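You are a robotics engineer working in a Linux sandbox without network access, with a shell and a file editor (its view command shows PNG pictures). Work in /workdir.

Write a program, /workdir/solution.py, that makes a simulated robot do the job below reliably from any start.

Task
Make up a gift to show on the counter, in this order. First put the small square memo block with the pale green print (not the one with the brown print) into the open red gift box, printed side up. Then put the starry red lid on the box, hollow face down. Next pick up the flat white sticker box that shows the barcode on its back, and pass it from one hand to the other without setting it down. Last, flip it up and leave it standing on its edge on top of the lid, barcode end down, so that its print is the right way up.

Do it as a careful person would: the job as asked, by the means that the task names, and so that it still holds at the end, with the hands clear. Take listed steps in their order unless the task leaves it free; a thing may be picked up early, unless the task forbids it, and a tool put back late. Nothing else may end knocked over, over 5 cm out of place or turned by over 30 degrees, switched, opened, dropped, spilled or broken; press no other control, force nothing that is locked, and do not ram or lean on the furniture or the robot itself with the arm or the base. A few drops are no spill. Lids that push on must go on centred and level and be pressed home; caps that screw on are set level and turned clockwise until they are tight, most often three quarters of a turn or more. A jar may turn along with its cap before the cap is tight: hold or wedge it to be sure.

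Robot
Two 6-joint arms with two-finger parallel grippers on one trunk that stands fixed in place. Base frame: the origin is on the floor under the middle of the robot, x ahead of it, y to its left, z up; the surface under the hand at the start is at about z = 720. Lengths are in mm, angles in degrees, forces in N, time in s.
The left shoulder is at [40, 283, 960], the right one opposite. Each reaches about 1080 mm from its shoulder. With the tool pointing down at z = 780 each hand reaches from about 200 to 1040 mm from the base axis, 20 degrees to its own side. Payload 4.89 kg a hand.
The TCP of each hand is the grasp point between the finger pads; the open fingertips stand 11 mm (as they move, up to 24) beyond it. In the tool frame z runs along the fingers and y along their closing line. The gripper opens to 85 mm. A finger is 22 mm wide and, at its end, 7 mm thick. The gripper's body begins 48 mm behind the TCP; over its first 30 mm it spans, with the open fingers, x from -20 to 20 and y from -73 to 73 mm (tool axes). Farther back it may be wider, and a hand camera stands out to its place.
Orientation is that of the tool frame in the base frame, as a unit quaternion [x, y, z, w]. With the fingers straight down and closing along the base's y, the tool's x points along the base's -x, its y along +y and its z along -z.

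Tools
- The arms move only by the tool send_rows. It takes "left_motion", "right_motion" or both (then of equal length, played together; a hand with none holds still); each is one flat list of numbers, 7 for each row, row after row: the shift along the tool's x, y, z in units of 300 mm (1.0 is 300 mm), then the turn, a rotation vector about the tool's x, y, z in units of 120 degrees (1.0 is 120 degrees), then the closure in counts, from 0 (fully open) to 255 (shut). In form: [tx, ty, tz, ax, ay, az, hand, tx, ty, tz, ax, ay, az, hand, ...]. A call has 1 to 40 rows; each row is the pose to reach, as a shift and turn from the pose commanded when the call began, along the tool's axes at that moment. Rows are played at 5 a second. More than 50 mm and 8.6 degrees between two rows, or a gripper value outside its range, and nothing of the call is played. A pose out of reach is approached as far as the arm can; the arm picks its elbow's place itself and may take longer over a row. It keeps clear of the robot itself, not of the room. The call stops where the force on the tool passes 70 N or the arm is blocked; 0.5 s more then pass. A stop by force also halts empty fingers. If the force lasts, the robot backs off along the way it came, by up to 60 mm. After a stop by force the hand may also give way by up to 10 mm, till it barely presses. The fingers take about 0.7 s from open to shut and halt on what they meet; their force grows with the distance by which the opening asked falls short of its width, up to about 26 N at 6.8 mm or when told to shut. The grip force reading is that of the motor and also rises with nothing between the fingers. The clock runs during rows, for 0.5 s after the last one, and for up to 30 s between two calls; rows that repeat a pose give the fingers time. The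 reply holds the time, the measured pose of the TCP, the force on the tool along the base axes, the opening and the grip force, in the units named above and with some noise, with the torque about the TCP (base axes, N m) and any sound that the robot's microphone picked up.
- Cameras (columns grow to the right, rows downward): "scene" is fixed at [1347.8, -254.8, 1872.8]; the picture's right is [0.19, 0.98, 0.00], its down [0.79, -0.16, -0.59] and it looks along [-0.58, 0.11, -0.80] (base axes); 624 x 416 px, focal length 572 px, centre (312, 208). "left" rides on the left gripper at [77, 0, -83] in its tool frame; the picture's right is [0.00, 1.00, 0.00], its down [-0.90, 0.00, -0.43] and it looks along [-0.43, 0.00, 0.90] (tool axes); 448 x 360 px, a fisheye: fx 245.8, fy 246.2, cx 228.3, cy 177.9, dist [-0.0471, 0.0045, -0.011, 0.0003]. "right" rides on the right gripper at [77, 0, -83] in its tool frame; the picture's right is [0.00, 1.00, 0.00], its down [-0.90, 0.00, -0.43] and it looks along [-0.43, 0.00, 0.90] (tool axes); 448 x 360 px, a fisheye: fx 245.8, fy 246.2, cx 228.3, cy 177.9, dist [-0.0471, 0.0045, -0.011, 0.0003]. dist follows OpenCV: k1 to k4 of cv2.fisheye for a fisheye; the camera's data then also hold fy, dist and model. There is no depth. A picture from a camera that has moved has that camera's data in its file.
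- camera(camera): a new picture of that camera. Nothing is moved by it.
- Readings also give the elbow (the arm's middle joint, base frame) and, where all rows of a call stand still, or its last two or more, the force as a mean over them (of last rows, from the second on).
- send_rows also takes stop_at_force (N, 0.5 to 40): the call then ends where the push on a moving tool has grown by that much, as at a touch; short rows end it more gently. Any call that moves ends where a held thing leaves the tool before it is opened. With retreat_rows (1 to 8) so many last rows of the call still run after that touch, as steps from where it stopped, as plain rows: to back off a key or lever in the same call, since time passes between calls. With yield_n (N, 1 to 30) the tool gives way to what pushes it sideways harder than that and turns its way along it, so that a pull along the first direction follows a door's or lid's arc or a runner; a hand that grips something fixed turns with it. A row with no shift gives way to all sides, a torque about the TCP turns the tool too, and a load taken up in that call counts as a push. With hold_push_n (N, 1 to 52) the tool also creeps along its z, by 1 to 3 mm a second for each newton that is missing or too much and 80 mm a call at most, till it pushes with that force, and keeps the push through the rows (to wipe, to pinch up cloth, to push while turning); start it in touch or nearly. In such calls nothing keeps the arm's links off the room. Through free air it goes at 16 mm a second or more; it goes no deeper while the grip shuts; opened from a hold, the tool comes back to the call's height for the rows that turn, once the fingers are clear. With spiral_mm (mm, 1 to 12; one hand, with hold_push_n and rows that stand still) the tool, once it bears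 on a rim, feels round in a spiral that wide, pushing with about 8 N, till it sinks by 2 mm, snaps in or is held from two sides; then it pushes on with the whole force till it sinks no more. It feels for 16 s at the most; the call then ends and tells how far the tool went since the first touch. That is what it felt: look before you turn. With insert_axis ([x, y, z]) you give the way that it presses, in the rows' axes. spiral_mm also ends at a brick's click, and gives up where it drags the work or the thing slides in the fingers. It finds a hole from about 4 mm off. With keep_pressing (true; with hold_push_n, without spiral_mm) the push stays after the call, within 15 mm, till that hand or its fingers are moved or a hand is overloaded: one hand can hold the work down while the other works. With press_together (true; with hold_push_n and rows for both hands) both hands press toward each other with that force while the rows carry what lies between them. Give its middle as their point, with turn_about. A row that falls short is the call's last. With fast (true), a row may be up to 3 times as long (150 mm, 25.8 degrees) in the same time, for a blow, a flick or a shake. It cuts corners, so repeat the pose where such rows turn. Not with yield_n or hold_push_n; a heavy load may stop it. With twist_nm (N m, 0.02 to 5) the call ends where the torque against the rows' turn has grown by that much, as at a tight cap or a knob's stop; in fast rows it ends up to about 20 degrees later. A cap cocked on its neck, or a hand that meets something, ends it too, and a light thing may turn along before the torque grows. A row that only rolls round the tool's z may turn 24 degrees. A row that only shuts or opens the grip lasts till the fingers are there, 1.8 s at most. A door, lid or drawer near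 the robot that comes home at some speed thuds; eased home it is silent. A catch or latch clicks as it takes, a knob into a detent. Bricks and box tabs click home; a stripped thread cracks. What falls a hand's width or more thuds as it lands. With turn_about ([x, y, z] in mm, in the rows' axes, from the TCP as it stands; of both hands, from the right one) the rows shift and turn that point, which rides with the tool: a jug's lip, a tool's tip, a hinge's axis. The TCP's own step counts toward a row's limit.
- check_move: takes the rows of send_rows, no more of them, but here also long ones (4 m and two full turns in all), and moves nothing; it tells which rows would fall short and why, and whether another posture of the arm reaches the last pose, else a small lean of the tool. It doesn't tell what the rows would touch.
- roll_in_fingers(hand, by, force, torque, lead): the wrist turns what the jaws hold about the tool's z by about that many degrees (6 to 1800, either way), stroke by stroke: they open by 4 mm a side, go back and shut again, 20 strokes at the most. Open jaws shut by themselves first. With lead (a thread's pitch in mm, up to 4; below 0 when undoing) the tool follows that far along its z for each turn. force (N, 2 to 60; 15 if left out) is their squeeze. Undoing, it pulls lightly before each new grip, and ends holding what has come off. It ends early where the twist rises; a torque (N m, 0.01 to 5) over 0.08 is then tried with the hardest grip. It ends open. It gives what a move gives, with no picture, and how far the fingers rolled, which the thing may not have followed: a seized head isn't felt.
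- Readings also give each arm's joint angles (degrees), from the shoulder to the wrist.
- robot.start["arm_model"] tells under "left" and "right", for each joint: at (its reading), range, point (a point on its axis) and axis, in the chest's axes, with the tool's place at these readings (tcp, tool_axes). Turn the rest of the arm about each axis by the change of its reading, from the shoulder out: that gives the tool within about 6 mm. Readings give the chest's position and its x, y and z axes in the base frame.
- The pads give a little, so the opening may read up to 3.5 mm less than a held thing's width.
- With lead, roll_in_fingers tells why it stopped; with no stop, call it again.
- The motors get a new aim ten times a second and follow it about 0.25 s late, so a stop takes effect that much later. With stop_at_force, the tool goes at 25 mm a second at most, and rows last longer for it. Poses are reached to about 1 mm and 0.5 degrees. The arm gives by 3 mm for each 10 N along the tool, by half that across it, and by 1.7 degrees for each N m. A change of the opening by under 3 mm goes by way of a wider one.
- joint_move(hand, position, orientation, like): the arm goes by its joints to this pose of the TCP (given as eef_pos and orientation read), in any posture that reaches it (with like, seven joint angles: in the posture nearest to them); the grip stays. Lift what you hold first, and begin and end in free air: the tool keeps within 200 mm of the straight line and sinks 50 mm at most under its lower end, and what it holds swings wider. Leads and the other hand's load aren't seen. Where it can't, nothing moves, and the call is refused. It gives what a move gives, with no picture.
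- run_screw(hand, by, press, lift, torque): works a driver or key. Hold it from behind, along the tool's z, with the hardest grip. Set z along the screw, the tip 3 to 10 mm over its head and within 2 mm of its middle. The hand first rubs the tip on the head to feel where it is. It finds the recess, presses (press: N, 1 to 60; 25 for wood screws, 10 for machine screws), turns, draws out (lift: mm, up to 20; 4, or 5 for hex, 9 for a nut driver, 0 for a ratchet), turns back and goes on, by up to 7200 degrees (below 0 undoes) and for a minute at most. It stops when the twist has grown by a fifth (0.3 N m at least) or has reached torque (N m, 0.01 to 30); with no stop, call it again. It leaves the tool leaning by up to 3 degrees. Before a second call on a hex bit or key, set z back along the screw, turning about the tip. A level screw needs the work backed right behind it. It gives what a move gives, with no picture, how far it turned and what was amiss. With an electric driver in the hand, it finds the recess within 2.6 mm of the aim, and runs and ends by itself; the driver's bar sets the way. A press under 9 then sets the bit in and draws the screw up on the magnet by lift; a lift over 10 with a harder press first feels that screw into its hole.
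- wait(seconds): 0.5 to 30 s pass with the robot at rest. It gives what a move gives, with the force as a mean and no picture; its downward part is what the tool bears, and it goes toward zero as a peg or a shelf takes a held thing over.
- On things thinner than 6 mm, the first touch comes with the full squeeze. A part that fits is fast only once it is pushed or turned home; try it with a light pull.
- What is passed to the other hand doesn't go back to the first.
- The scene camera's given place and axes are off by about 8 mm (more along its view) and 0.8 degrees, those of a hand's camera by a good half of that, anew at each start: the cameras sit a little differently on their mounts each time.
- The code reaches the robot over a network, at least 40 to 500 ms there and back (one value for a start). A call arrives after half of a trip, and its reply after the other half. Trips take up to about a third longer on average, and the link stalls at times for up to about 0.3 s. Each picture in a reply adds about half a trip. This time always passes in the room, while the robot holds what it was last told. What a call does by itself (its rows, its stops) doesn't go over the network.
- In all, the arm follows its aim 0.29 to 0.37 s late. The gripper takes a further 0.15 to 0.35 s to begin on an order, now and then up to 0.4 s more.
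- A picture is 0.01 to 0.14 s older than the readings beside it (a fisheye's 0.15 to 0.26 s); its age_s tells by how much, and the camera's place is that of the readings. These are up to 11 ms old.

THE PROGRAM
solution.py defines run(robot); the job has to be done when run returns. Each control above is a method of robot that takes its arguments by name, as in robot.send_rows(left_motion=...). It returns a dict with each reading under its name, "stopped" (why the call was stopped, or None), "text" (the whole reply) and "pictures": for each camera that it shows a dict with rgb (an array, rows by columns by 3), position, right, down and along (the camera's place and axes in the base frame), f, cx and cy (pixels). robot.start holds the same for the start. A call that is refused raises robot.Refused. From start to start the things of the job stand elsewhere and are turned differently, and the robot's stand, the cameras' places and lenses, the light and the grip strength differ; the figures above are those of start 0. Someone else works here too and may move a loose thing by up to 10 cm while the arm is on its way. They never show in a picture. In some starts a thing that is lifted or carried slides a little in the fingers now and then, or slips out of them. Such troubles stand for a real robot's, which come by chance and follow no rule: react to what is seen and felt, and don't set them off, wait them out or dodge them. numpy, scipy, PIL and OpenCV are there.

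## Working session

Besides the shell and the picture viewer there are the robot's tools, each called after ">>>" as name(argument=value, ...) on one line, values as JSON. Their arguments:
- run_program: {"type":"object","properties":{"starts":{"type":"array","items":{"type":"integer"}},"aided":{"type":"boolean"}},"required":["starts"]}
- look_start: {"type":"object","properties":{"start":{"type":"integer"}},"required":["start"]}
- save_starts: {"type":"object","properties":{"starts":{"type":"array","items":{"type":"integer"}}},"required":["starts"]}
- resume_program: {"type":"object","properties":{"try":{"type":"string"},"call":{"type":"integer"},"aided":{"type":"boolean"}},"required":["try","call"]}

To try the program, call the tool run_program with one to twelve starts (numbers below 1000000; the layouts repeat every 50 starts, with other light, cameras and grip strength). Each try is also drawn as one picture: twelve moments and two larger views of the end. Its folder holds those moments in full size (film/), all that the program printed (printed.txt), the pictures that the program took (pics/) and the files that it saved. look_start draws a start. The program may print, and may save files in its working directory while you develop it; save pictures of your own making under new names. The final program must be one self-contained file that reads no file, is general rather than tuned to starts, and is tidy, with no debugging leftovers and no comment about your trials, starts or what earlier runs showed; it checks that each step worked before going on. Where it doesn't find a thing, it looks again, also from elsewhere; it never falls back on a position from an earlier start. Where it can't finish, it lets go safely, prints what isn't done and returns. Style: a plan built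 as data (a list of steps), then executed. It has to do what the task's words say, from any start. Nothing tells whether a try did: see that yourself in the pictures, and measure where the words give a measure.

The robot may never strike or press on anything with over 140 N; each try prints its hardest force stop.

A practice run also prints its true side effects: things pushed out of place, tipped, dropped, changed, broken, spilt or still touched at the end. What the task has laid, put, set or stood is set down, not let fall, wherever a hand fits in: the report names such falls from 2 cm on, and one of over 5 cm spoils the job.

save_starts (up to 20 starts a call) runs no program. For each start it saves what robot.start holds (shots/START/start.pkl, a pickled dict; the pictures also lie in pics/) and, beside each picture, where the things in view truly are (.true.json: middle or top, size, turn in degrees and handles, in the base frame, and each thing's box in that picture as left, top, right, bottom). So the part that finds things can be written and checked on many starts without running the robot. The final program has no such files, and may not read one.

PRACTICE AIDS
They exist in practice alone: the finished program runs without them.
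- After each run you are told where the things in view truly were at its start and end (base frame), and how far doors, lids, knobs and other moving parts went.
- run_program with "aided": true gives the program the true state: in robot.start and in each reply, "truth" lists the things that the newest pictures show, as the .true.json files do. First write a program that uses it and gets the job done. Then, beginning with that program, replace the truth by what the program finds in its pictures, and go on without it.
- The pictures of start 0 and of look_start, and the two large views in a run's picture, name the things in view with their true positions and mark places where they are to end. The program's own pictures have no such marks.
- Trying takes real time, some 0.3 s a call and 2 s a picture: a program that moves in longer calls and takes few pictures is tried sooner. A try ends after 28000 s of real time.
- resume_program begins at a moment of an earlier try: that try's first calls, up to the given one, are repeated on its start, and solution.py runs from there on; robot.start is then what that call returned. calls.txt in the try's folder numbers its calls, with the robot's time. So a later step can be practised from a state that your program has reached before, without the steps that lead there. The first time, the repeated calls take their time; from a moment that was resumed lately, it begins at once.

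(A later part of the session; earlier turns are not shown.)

```bash
cd /workdir; cat src/p2_vision.py; cat src/p3_scene.py
```

```text
# --------------------------------------------------------------------------- pictures

FISHEYE_RIM = 0.97
FLAT = np.array([30.0, 30.0, 0.0, 0.0, 0.0, 20.0])
MOUNT_SPREAD = np.array([4.0, 4.0, 4.0, 0.5, 0.5, 0.5])


class View:
    """One picture. `mounts` holds each camera's correction, `cover` the balls in its way."""

    def __init__(self, camera, picture, mounts, cover):
        self.camera, self.lens, self.mounts = camera, picture, mounts
        axes = np.stack([picture[k] for k in ("right", "down", "along")], axis=1)
        self.given = pose(picture["position"], Rotation.from_matrix(axes).as_matrix())
        self.rgb = np.asarray(picture["rgb"], np.float32)
        r, g, b = np.moveaxis(self.rgb, -1, 0)
        self.redness = np.minimum(r - 2 * g + b, 2 * (r - g)) / (r + 15)
        self.paleness = b / (np.maximum(r, g) + 8)
        self.clear = self.uncovered(cover)

    def frame(self, mount=None):
        return nudged(self.given, self.mounts[self.camera] if mount is None else mount)

    def project(self, points, mount=None):
        """Pixels of points; those outside the lens's field land far off the picture."""
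        T, lens = self.frame(mount), self.lens
        p = (points - place(T)) @ T[:3, :3]
        off = np.maximum(np.hypot(p[..., 0], p[..., 1]), 1e-9)
        angle = np.minimum(np.arctan2(off, p[..., 2]), 1.4)
        if lens.get("model") == "fisheye":
            radius = angle * np.polyval([*lens["dist"][::-1], 1.0], np.minimum(angle, 1.1) ** 2)
        else:
            radius = np.tan(angle)
        scale = [lens["f"], lens.get("fy", lens["f"])]
        return p[..., :2] * (radius / off)[..., None] * scale + [lens["cx"], lens["cy"]]

    def uncovered(self, cover):
        lens, T = self.lens, self.frame()
        mask = np.ones(self.rgb.shape[:2], np.uint8)
        if lens.get("model") == "fisheye":
            rows, columns = np.indices(mask.shape)
            mask[np.hypot(columns - lens["cx"], rows - lens["cy"]) > FISHEYE_RIM * lens["f"] * 0.95] = 0
        rays = cover[:, :3] - place(T)
        ranges = np.linalg.norm(rays, axis=1)
        for pixel, ray, far, radius in zip(self.project(cover[:, :3]), rays, ranges, cover[:, 3]):
            if far > radius + 15 and ray @ T[:3, 2] > 0.3 * far:
                size = lens["f"] * np.arcsin(min((radius + 3) / far, 0.9)) + 2
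                cv2.circle(mask, (int(pixel[0]), int(pixel[1])), int(size), 0, -1)
        mask[:2] = mask[-2:] = mask[:, :2] = mask[:, -2:] = 0
        return cv2.morphologyEx(mask, cv2.MORPH_OPEN, np.ones((11, 11), np.uint8)).astype(np.float32)

    @staticmethod
    def read(image, pixels):
        """The image's values at a two-dimensional array of pixels."""
        return cv2.remap(image, pixels.astype(np.float32), None, cv2.INTER_LINEAR)


# ------------------------------------------------------------------ fitting the things


@dataclass
class Edges:
    """Points on a thing's edges (in its own frame) and where a picture shows them."""

    view: View
    points: np.ndarray
    normals: np.ndarray
    pixels: np.ndarray
    directions: np.ndarray
    sought: int

    def errors(self, T, mount=None):
        return dot(self.view.project(carried(T, self.points), mount) - self.pixels, self.normals)


def outline(name, eye):
    """Points and directions along the edges that stand out when seen from `eye`.

    These are the silhouette of a red thing and the border of a white thing's broad face.
    """
    half = SIZE[name] / 2
    points, directions = [np.zeros((0, 3))], [np.zeros((0, 3))]
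    for along, first, second in ((0, 1, 2), (1, 0, 2), (2, 0, 1)):
        for s1, s2 in product((-1, 1), repeat=2):
            seen1, seen2 = s1 * eye[first] > half[first], s2 * eye[second] > half[second]
            if (seen1 != seen2) if name in (BOX, LID) else (seen2 and along != 2):
                p = np.zeros((int(half[along] // 3), 3))
                p[:, along] = np.linspace(5 - half[along], half[along] - 5, len(p))
                p[:, first], p[:, second] = s1 * half[first], s2 * half[second]
                points.append(p)
                directions.append(np.tile(np.eye(3)[along], (len(p), 1)))
    return np.concatenate(points), np.concatenate(directions)


def find_edges(view, name, T, reach):
    """Seeks the thing's edges within `reach` pixels of where the pose T puts them."""
    eye = carried(inverse(T), place(view.frame())[None])[0]
    points, directions = outline(name, eye)
    if not len(points):
        return Edges(view, points, np.zeros((0, 2)), np.zeros((0, 2)), directions, 0)
    red = name in (BOX, LID)
    pixels = view.project(carried(T, points))
    normals = unit(view.project(carried(T, points + directions)) - pixels)[:, ::-1] * [1, -1]
    inward = points * ([0.9, 0.9, 0.9] if red else [0.9, 0.9, 1.0])
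    normals *= np.sign(dot(normals, pixels - view.project(carried(T, inward))))[:, None]
    offsets = np.arange(-reach - 3, reach + 3.1, 0.5)
    lines = pixels[:, None] + offsets[:, None] * normals[:, None]
    visible = view.read(view.clear, lines).min(axis=1) > 0.99
    if red:
        tone = view.read(view.redness, lines)
        value = np.minimum(tone, 0.5)
        inner, outer = tone[:, :-8], tone[:, 8:]
        fitting = (inner > 0.2) & (outer < 0.25)
    else:
        tone, value = view.read(view.paleness, lines), view.read(view.rgb[..., 2], lines) / 160
        fitting = (tone[:, :-8] > 0.68) & (value[:, :-8] > 0.45)
    fall = (value[:, :-2] - value[:, 2:])[:, 3:-3]
    offsets = offsets[4:-4]
    merit = np.where(fitting & (np.abs(offsets) <= reach), fall, 0) / (1 + (offsets / (1.5 * reach)) ** 2)
    best = np.clip(merit.argmax(axis=1), 2, len(offsets) - 3)
    rows = np.arange(len(best))
    window = best[:, None] + np.arange(-2, 3)
    weights = np.maximum(fall[rows[:, None], window] - 0.4 * fall[rows, best][:, None], 0) + 1e-9
    shift = (weights * offsets[window]).sum(axis=1) / weights.sum(axis=1)
    good = visible & (merit[rows, best] > (0.07 if red else 0.04))
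    found = pixels + shift[:, None] * normals
    return Edges(view, points[good], normals[good], found[good], directions[good], int(visible.sum()))


def robust_fit(errors, spread, scale):
    """The parameters, each about `spread` from zero, that make errors(parameters) small."""
    x, free = np.zeros(len(spread)), np.flatnonzero(spread)
    e = errors(x)
    slopes = np.stack([(errors(0.01 * np.eye(len(x))[i]) - e) / 0.01 for i in free], axis=1)
    for _ in range(6):
        weights = 1 / (1 + (e / scale) ** 2)
        prior = 1 / spread[free] ** 2
        normal = slopes.T @ (slopes * weights[:, None]) + np.diag(prior)
        x[free] -= np.linalg.solve(normal, slopes.T @ (weights * e) + prior * x[free])
        e = errors(x)
    return x


@dataclass
class Fit:
    """A fitted pose, the share of the visible outline that bears it out, and how firmly."""

    pose: np.ndarray
    support: float
    firmness: int

    @property
    def sure(self):
        return self.support > 0.6 and self.firmness >= 8


def judge(views, name, T):
    edges = [find_edges(view, name, T, 3) for view in views]
    held = np.concatenate([e.directions[np.abs(e.errors(T)) < 1.3] for e in edges])
    return Fit(T, len(held) / max(sum(e.sought for e in edges), 1), int(held.sum(axis=0)[:2].min()))


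def fit_thing(views, name, T, spread=FLAT, reaches=(9, 5, 3, 2)):
    for reach in reaches:
        edges = [find_edges(view, name, T, reach) for view in views]

        def errors(step):
            return np.concatenate([e.errors(nudged(T, step)) for e in edges])

        T = nudged(T, robust_fit(errors, spread, reach / 4))
    return judge(views, name, T)


def calibrate(views, things, cameras, reaches):
    """Adjusts the cameras' mounts and the things' poses till all pictures agree."""
    mounts, names = views[0].mounts, list(things)
    spread = np.concatenate([np.tile(MOUNT_SPREAD, len(cameras)), np.tile(FLAT, len(names)), [1.0, 1.0]])
    for reach in reaches:
        edges = [(name, find_edges(view, name, things[name], reach)) for name in names for view in views]

        def unpack(x):
            blocks = x[:-2].reshape(-1, 6)
            return ({c: mounts[c] + b for c, b in zip(cameras, blocks)},
                    {n: nudged(things[n], b) for n, b in zip(names, blocks[len(cameras):])})

        def errors(x):
            new_mounts, poses = unpack(x)
            bleed = {name: x[-1 if name in (BOX, LID) else -2] for name in names}
            drift = [new_mounts[c] / MOUNT_SPREAD for c in cameras]
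            return np.concatenate(
                [e.errors(poses[n], new_mounts.get(e.view.camera)) + bleed[n] for n, e in edges] + drift)

        new_mounts, poses = unpack(robust_fit(errors, spread, reach / 4))
        mounts.update(new_mounts)
        things.update(poses)


# ------------------------------------------------------------------ finding the things

CELL = 4.0
AREA = (440.0, 1200.0, -700.0, 560.0)


def plan_grid(area, z, cell=CELL):
    x, y = np.meshgrid(np.arange(area[0], area[1], cell), np.arange(area[2], area[3], cell), indexing="ij")
    return np.stack([x, y, np.full_like(x, z)], axis=-1)


def plan_view(views, grid, image_of):
    """The mean of the pictures as they fall on a level grid, and where any of them does."""
    total, weight = 0.0, 1e-6
    for view in views:
        pixels = view.project(grid)
        nearness = (400 / np.linalg.norm(grid - place(view.frame()), axis=-1)) ** 2
        share = view.read(view.clear, pixels) * nearness
        total, weight = total + share * view.read(image_of(view), pixels), weight + share
    return (total / weight).astype(np.float32), (weight > 0.02).astype(np.float32)


def oblong(size, yaw, grow):
    reach = int((np.hypot(*size[:2]) / 2 + 16) / CELL)
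    cells = np.moveaxis(np.mgrid[-reach:reach + 1, -reach:reach + 1], 0, -1) * CELL
    beyond = (np.abs(cells @ turn(Z, yaw)[:2, :2]) - size[:2] / 2 - grow).max(axis=-1)
    return np.clip(0.5 - beyond / CELL, 0, 1).astype(np.float32)


def rough_places(views, name, area, on=COUNTER, count=4):
    """Poses where an oblong of the thing's size and colour stands out in the plan view."""
    size = SIZE[name]
    grid = plan_grid(area, on + size[2])
    if name in (BOX, LID):
        plan, seen = plan_view(views, grid, lambda v: np.clip((v.redness - 0.1) * 5, 0, 1))
    else:
        plan, seen = plan_view(views, grid, lambda v: np.clip((v.paleness - 0.6) * 3, 0, 1)
                               * np.clip(v.rgb[..., 2] / 100 - 0.3, 0, 1))

    def mean(kernel):
        shown, total = (cv2.filter2D(m, -1, kernel, borderType=cv2.BORDER_CONSTANT) for m in (seen, plan * seen))
        return total / np.maximum(shown, 0.6 * kernel.sum())

    yaws = np.arange(0, 90 if name == MEMO else 180, 5)
    scores = np.stack([mean(oblong(size, yaw, -1) - oblong(size, yaw, -17))
                       - mean(oblong(size, yaw, 12) - oblong(size, yaw, 2))
                       + 0.3 * mean(oblong(size, yaw, -17)) for yaw in yaws])
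    best, poses = scores.max(axis=0), []
    for _ in range(count):
        i, j = np.unravel_index(best.argmax(), best.shape)
        if best[i, j] < 0.2:
            break
        poses.append(lying(name, *grid[i, j, :2], yaws[scores[:, i, j].argmax()], on))
        best[np.linalg.norm(grid - grid[i, j], axis=-1) < 0.45 * size[1]] = 0
    return poses


def face_of(views, name, T, margin=4):
    """The thing's broad face as the nearest picture that shows most of it has it."""
    a, b, c = SIZE[name] / 2
    options = []
    for view in views:
        eye = carried(inverse(T), place(view.frame())[None])[0]
        pixels = view.project(carried(T, plan_grid((margin - a, a - margin, margin - b, b - margin),
                                                   np.copysign(c, eye[2]), 1.0)))
        shown = view.read(view.clear, pixels) > 0.99
        sharpness = view.lens["f"] ** 2 * abs(eye[2]) / np.linalg.norm(eye) ** 3
        options.append((shown.mean() ** 4 * sharpness, view, pixels, shown))
    _, view, pixels, shown = max(options, key=lambda option: option[0])
    return view, pixels, shown


def starriness(views, T):
    """The share of a lid's top that is not red."""
    view, pixels, shown = face_of(views, LID, T)
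    return np.mean(view.read(view.redness, pixels)[shown] < 0.15) if shown.any() else 0.0


def print_colours(views, T):
    """The shares of a memo block's top that are printed brown, and printed at all."""
    view, pixels, shown = face_of(views, MEMO, T)
    if shown.mean() < 0.5:
        return 0.0, 0.0
    face = view.read(view.rgb, pixels)
    paper = cv2.morphologyEx(face, cv2.MORPH_CLOSE, np.ones((23, 23), np.uint8))
    r, g, b = (face / np.maximum(paper, 1))[shown].T
    return np.mean((r - g > 0.05) & (g < 0.9)), np.mean(np.minimum(r, b) < 0.9)


def barcode_ahead(views, T):
    """Above zero if the sticker box's barcode lies toward T's x, below if the other way."""
    view, pixels, shown = face_of(views, STICKER, T)
    face = view.read(view.rgb[..., 1], pixels)
    paper = cv2.morphologyEx(face, cv2.MORPH_CLOSE, np.ones((25, 25), np.uint8))
    ink = np.where(shown, 1 - face / np.maximum(paper, 1), 0)
    ahead, behind = ink[108:128, 64:104].mean(), ink[::-1, ::-1][108:128, 64:104].mean()
    return (ahead - behind) / (ahead + behind + 0.04)


def looks_right(views, name, T):
    if name == MEMO:
        return print_colours(views, T)[0] < 0.008
    if name == LID:
        return 0.08 < starriness(views, T) < 0.6
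    return name == BOX or abs(barcode_ahead(views, T)) > 0.15


def counter_edge(views):
    """The counter's near edge: its x on the base's y = 0 line and its slope."""
    grid = plan_grid((380, 760, -450, 350), COUNTER, 2.0)
    bright, seen = plan_view(views, grid, lambda v: np.log(v.rgb[..., 0] + 20))
    step = np.clip(bright[4:] - bright[:-4], -0.3, 0.3) * seen[4:] * seen[:-4]
    ys = grid[0, :, 1]
    best = (-np.inf, 0.0, 0.0)
    for slope in np.tan(np.radians(np.arange(-12, 12.1, 0.5))):
        rows = np.arange(len(step))[:, None] + slope * ys / 2
        lines = ndimage.map_coordinates(step, [rows, np.indices(rows.shape)[1]], order=1).mean(axis=1)
        lines = ndimage.gaussian_filter1d(lines, 1.0)
        best = max(best, (lines.max(), grid[lines.argmax() + 2, 0, 0], slope))
    if best[0] < 0.08:
        raise Trouble("the counter's edge is not seen")
    return pose([best[1], 0, COUNTER], turn(Z, -np.degrees(np.arctan(best[2]))))


def corners(name):
    return np.array(list(product((-0.5, 0.5), repeat=3))) * SIZE[name]


def open_ground(view, things):
    """For each pixel, the height down to which its ray is known to be free."""
    r, g, b = np.moveaxis(view.rgb, -1, 0)
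    shade = np.log(cv2.GaussianBlur(view.rgb, (0, 0), 0.8) + 30)
    rough = np.hypot(cv2.Sobel(shade, -1, 1, 0), cv2.Sobel(shade, -1, 0, 1)).max(axis=-1) / 8
    wood = (rough < 0.022) & (r > 0.93 * g) & (b < 0.93 * g) & (g > 60) & (view.redness < 0.12) & (view.clear > 0)
    wood = cv2.morphologyEx(wood.astype(np.uint8), cv2.MORPH_OPEN, np.ones((5, 5), np.uint8))
    _, labels = cv2.connectedComponents(wood, connectivity=4)
    cells = view.read(labels.astype(np.float32), np.round(view.project(plan_grid(AREA, COUNTER, 8.0))))
    areas = np.bincount(cells.astype(int).ravel(), minlength=labels.max() + 1) * 64.0
    bare = ((areas > 200.0**2)[labels] & (labels > 0)).astype(np.uint8)
    ground = np.where(cv2.dilate(bare, np.ones((5, 5), np.uint8)) > 0, COUNTER, 9999).astype(np.float32)
    for name, T in things.items():
        rim = carried(T, corners(name) * [1.06, 1.06, 1.0])
        rim = (rim[:, None] + rim[None]).reshape(-1, 3) / 2
        mask = cv2.fillConvexPoly(np.zeros_like(bare), cv2.convexHull(view.project(rim).astype(np.int32)), 1)
        inside = (mask > 0) & (view.clear > 0)
        ground[inside] = np.minimum(ground[inside], rim[:, 2].max())
    return ground


class Clutter:
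    """Whatever else stands on the counter: the space through which no picture sees it bare."""

    VOXEL = 7.0
    HEIGHT = 300.0

    def __init__(self, views, things, edge):
        levels = np.arange(COUNTER + 10, COUNTER + self.HEIGHT + 80, self.VOXEL)
        grounds = [open_ground(view, things) for view in views]
        full = []
        for z in levels:
            grid = plan_grid(AREA, z, self.VOXEL)
            if z > COUNTER + self.HEIGHT:
                full.append(np.zeros(grid.shape[:2], bool))
                continue
            votes = sum(cv2.remap(ground, view.project(grid).astype(np.float32), None, cv2.INTER_NEAREST,
                                  borderValue=9999) <= z for view, ground in zip(views, grounds))
            layer = (votes < (2 if z < COUNTER + 100 else 1)) & (dot(grid - place(edge), edge[:3, 0]) > 0)
            for name, T in things.items():
                flat = np.abs(carried(inverse(T), grid)[..., :2])
                layer &= ~(flat < SIZE[name][:2] / 2 + 10).all(axis=-1)
            full.append(layer)
        full = ndimage.binary_opening(np.stack(full, axis=-1), np.ones((3, 3, 1)))
        labels, _ = ndimage.label(full)
        self.full = np.isin(labels, labels[..., 0]) & full
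        self.origin = np.array([AREA[0], AREA[2], levels[0]])
        self.distance = (ndimage.distance_transform_edt(~self.full)
                         - ndimage.distance_transform_edt(self.full)).astype(np.float32) * self.VOXEL

    def gap(self, balls):
        index = (balls[..., :3] - self.origin) / self.VOXEL
        inside = np.clip(index, 0, np.array(self.distance.shape) - 1)
        distance = ndimage.map_coordinates(self.distance, np.moveaxis(inside, -1, 0), order=1)
        beyond = np.linalg.norm(index - inside, axis=-1) * self.VOXEL
        distance = np.where(distance > 0, np.hypot(distance, beyond), distance)
        return (distance - balls[..., 3]).min(axis=-1)
```

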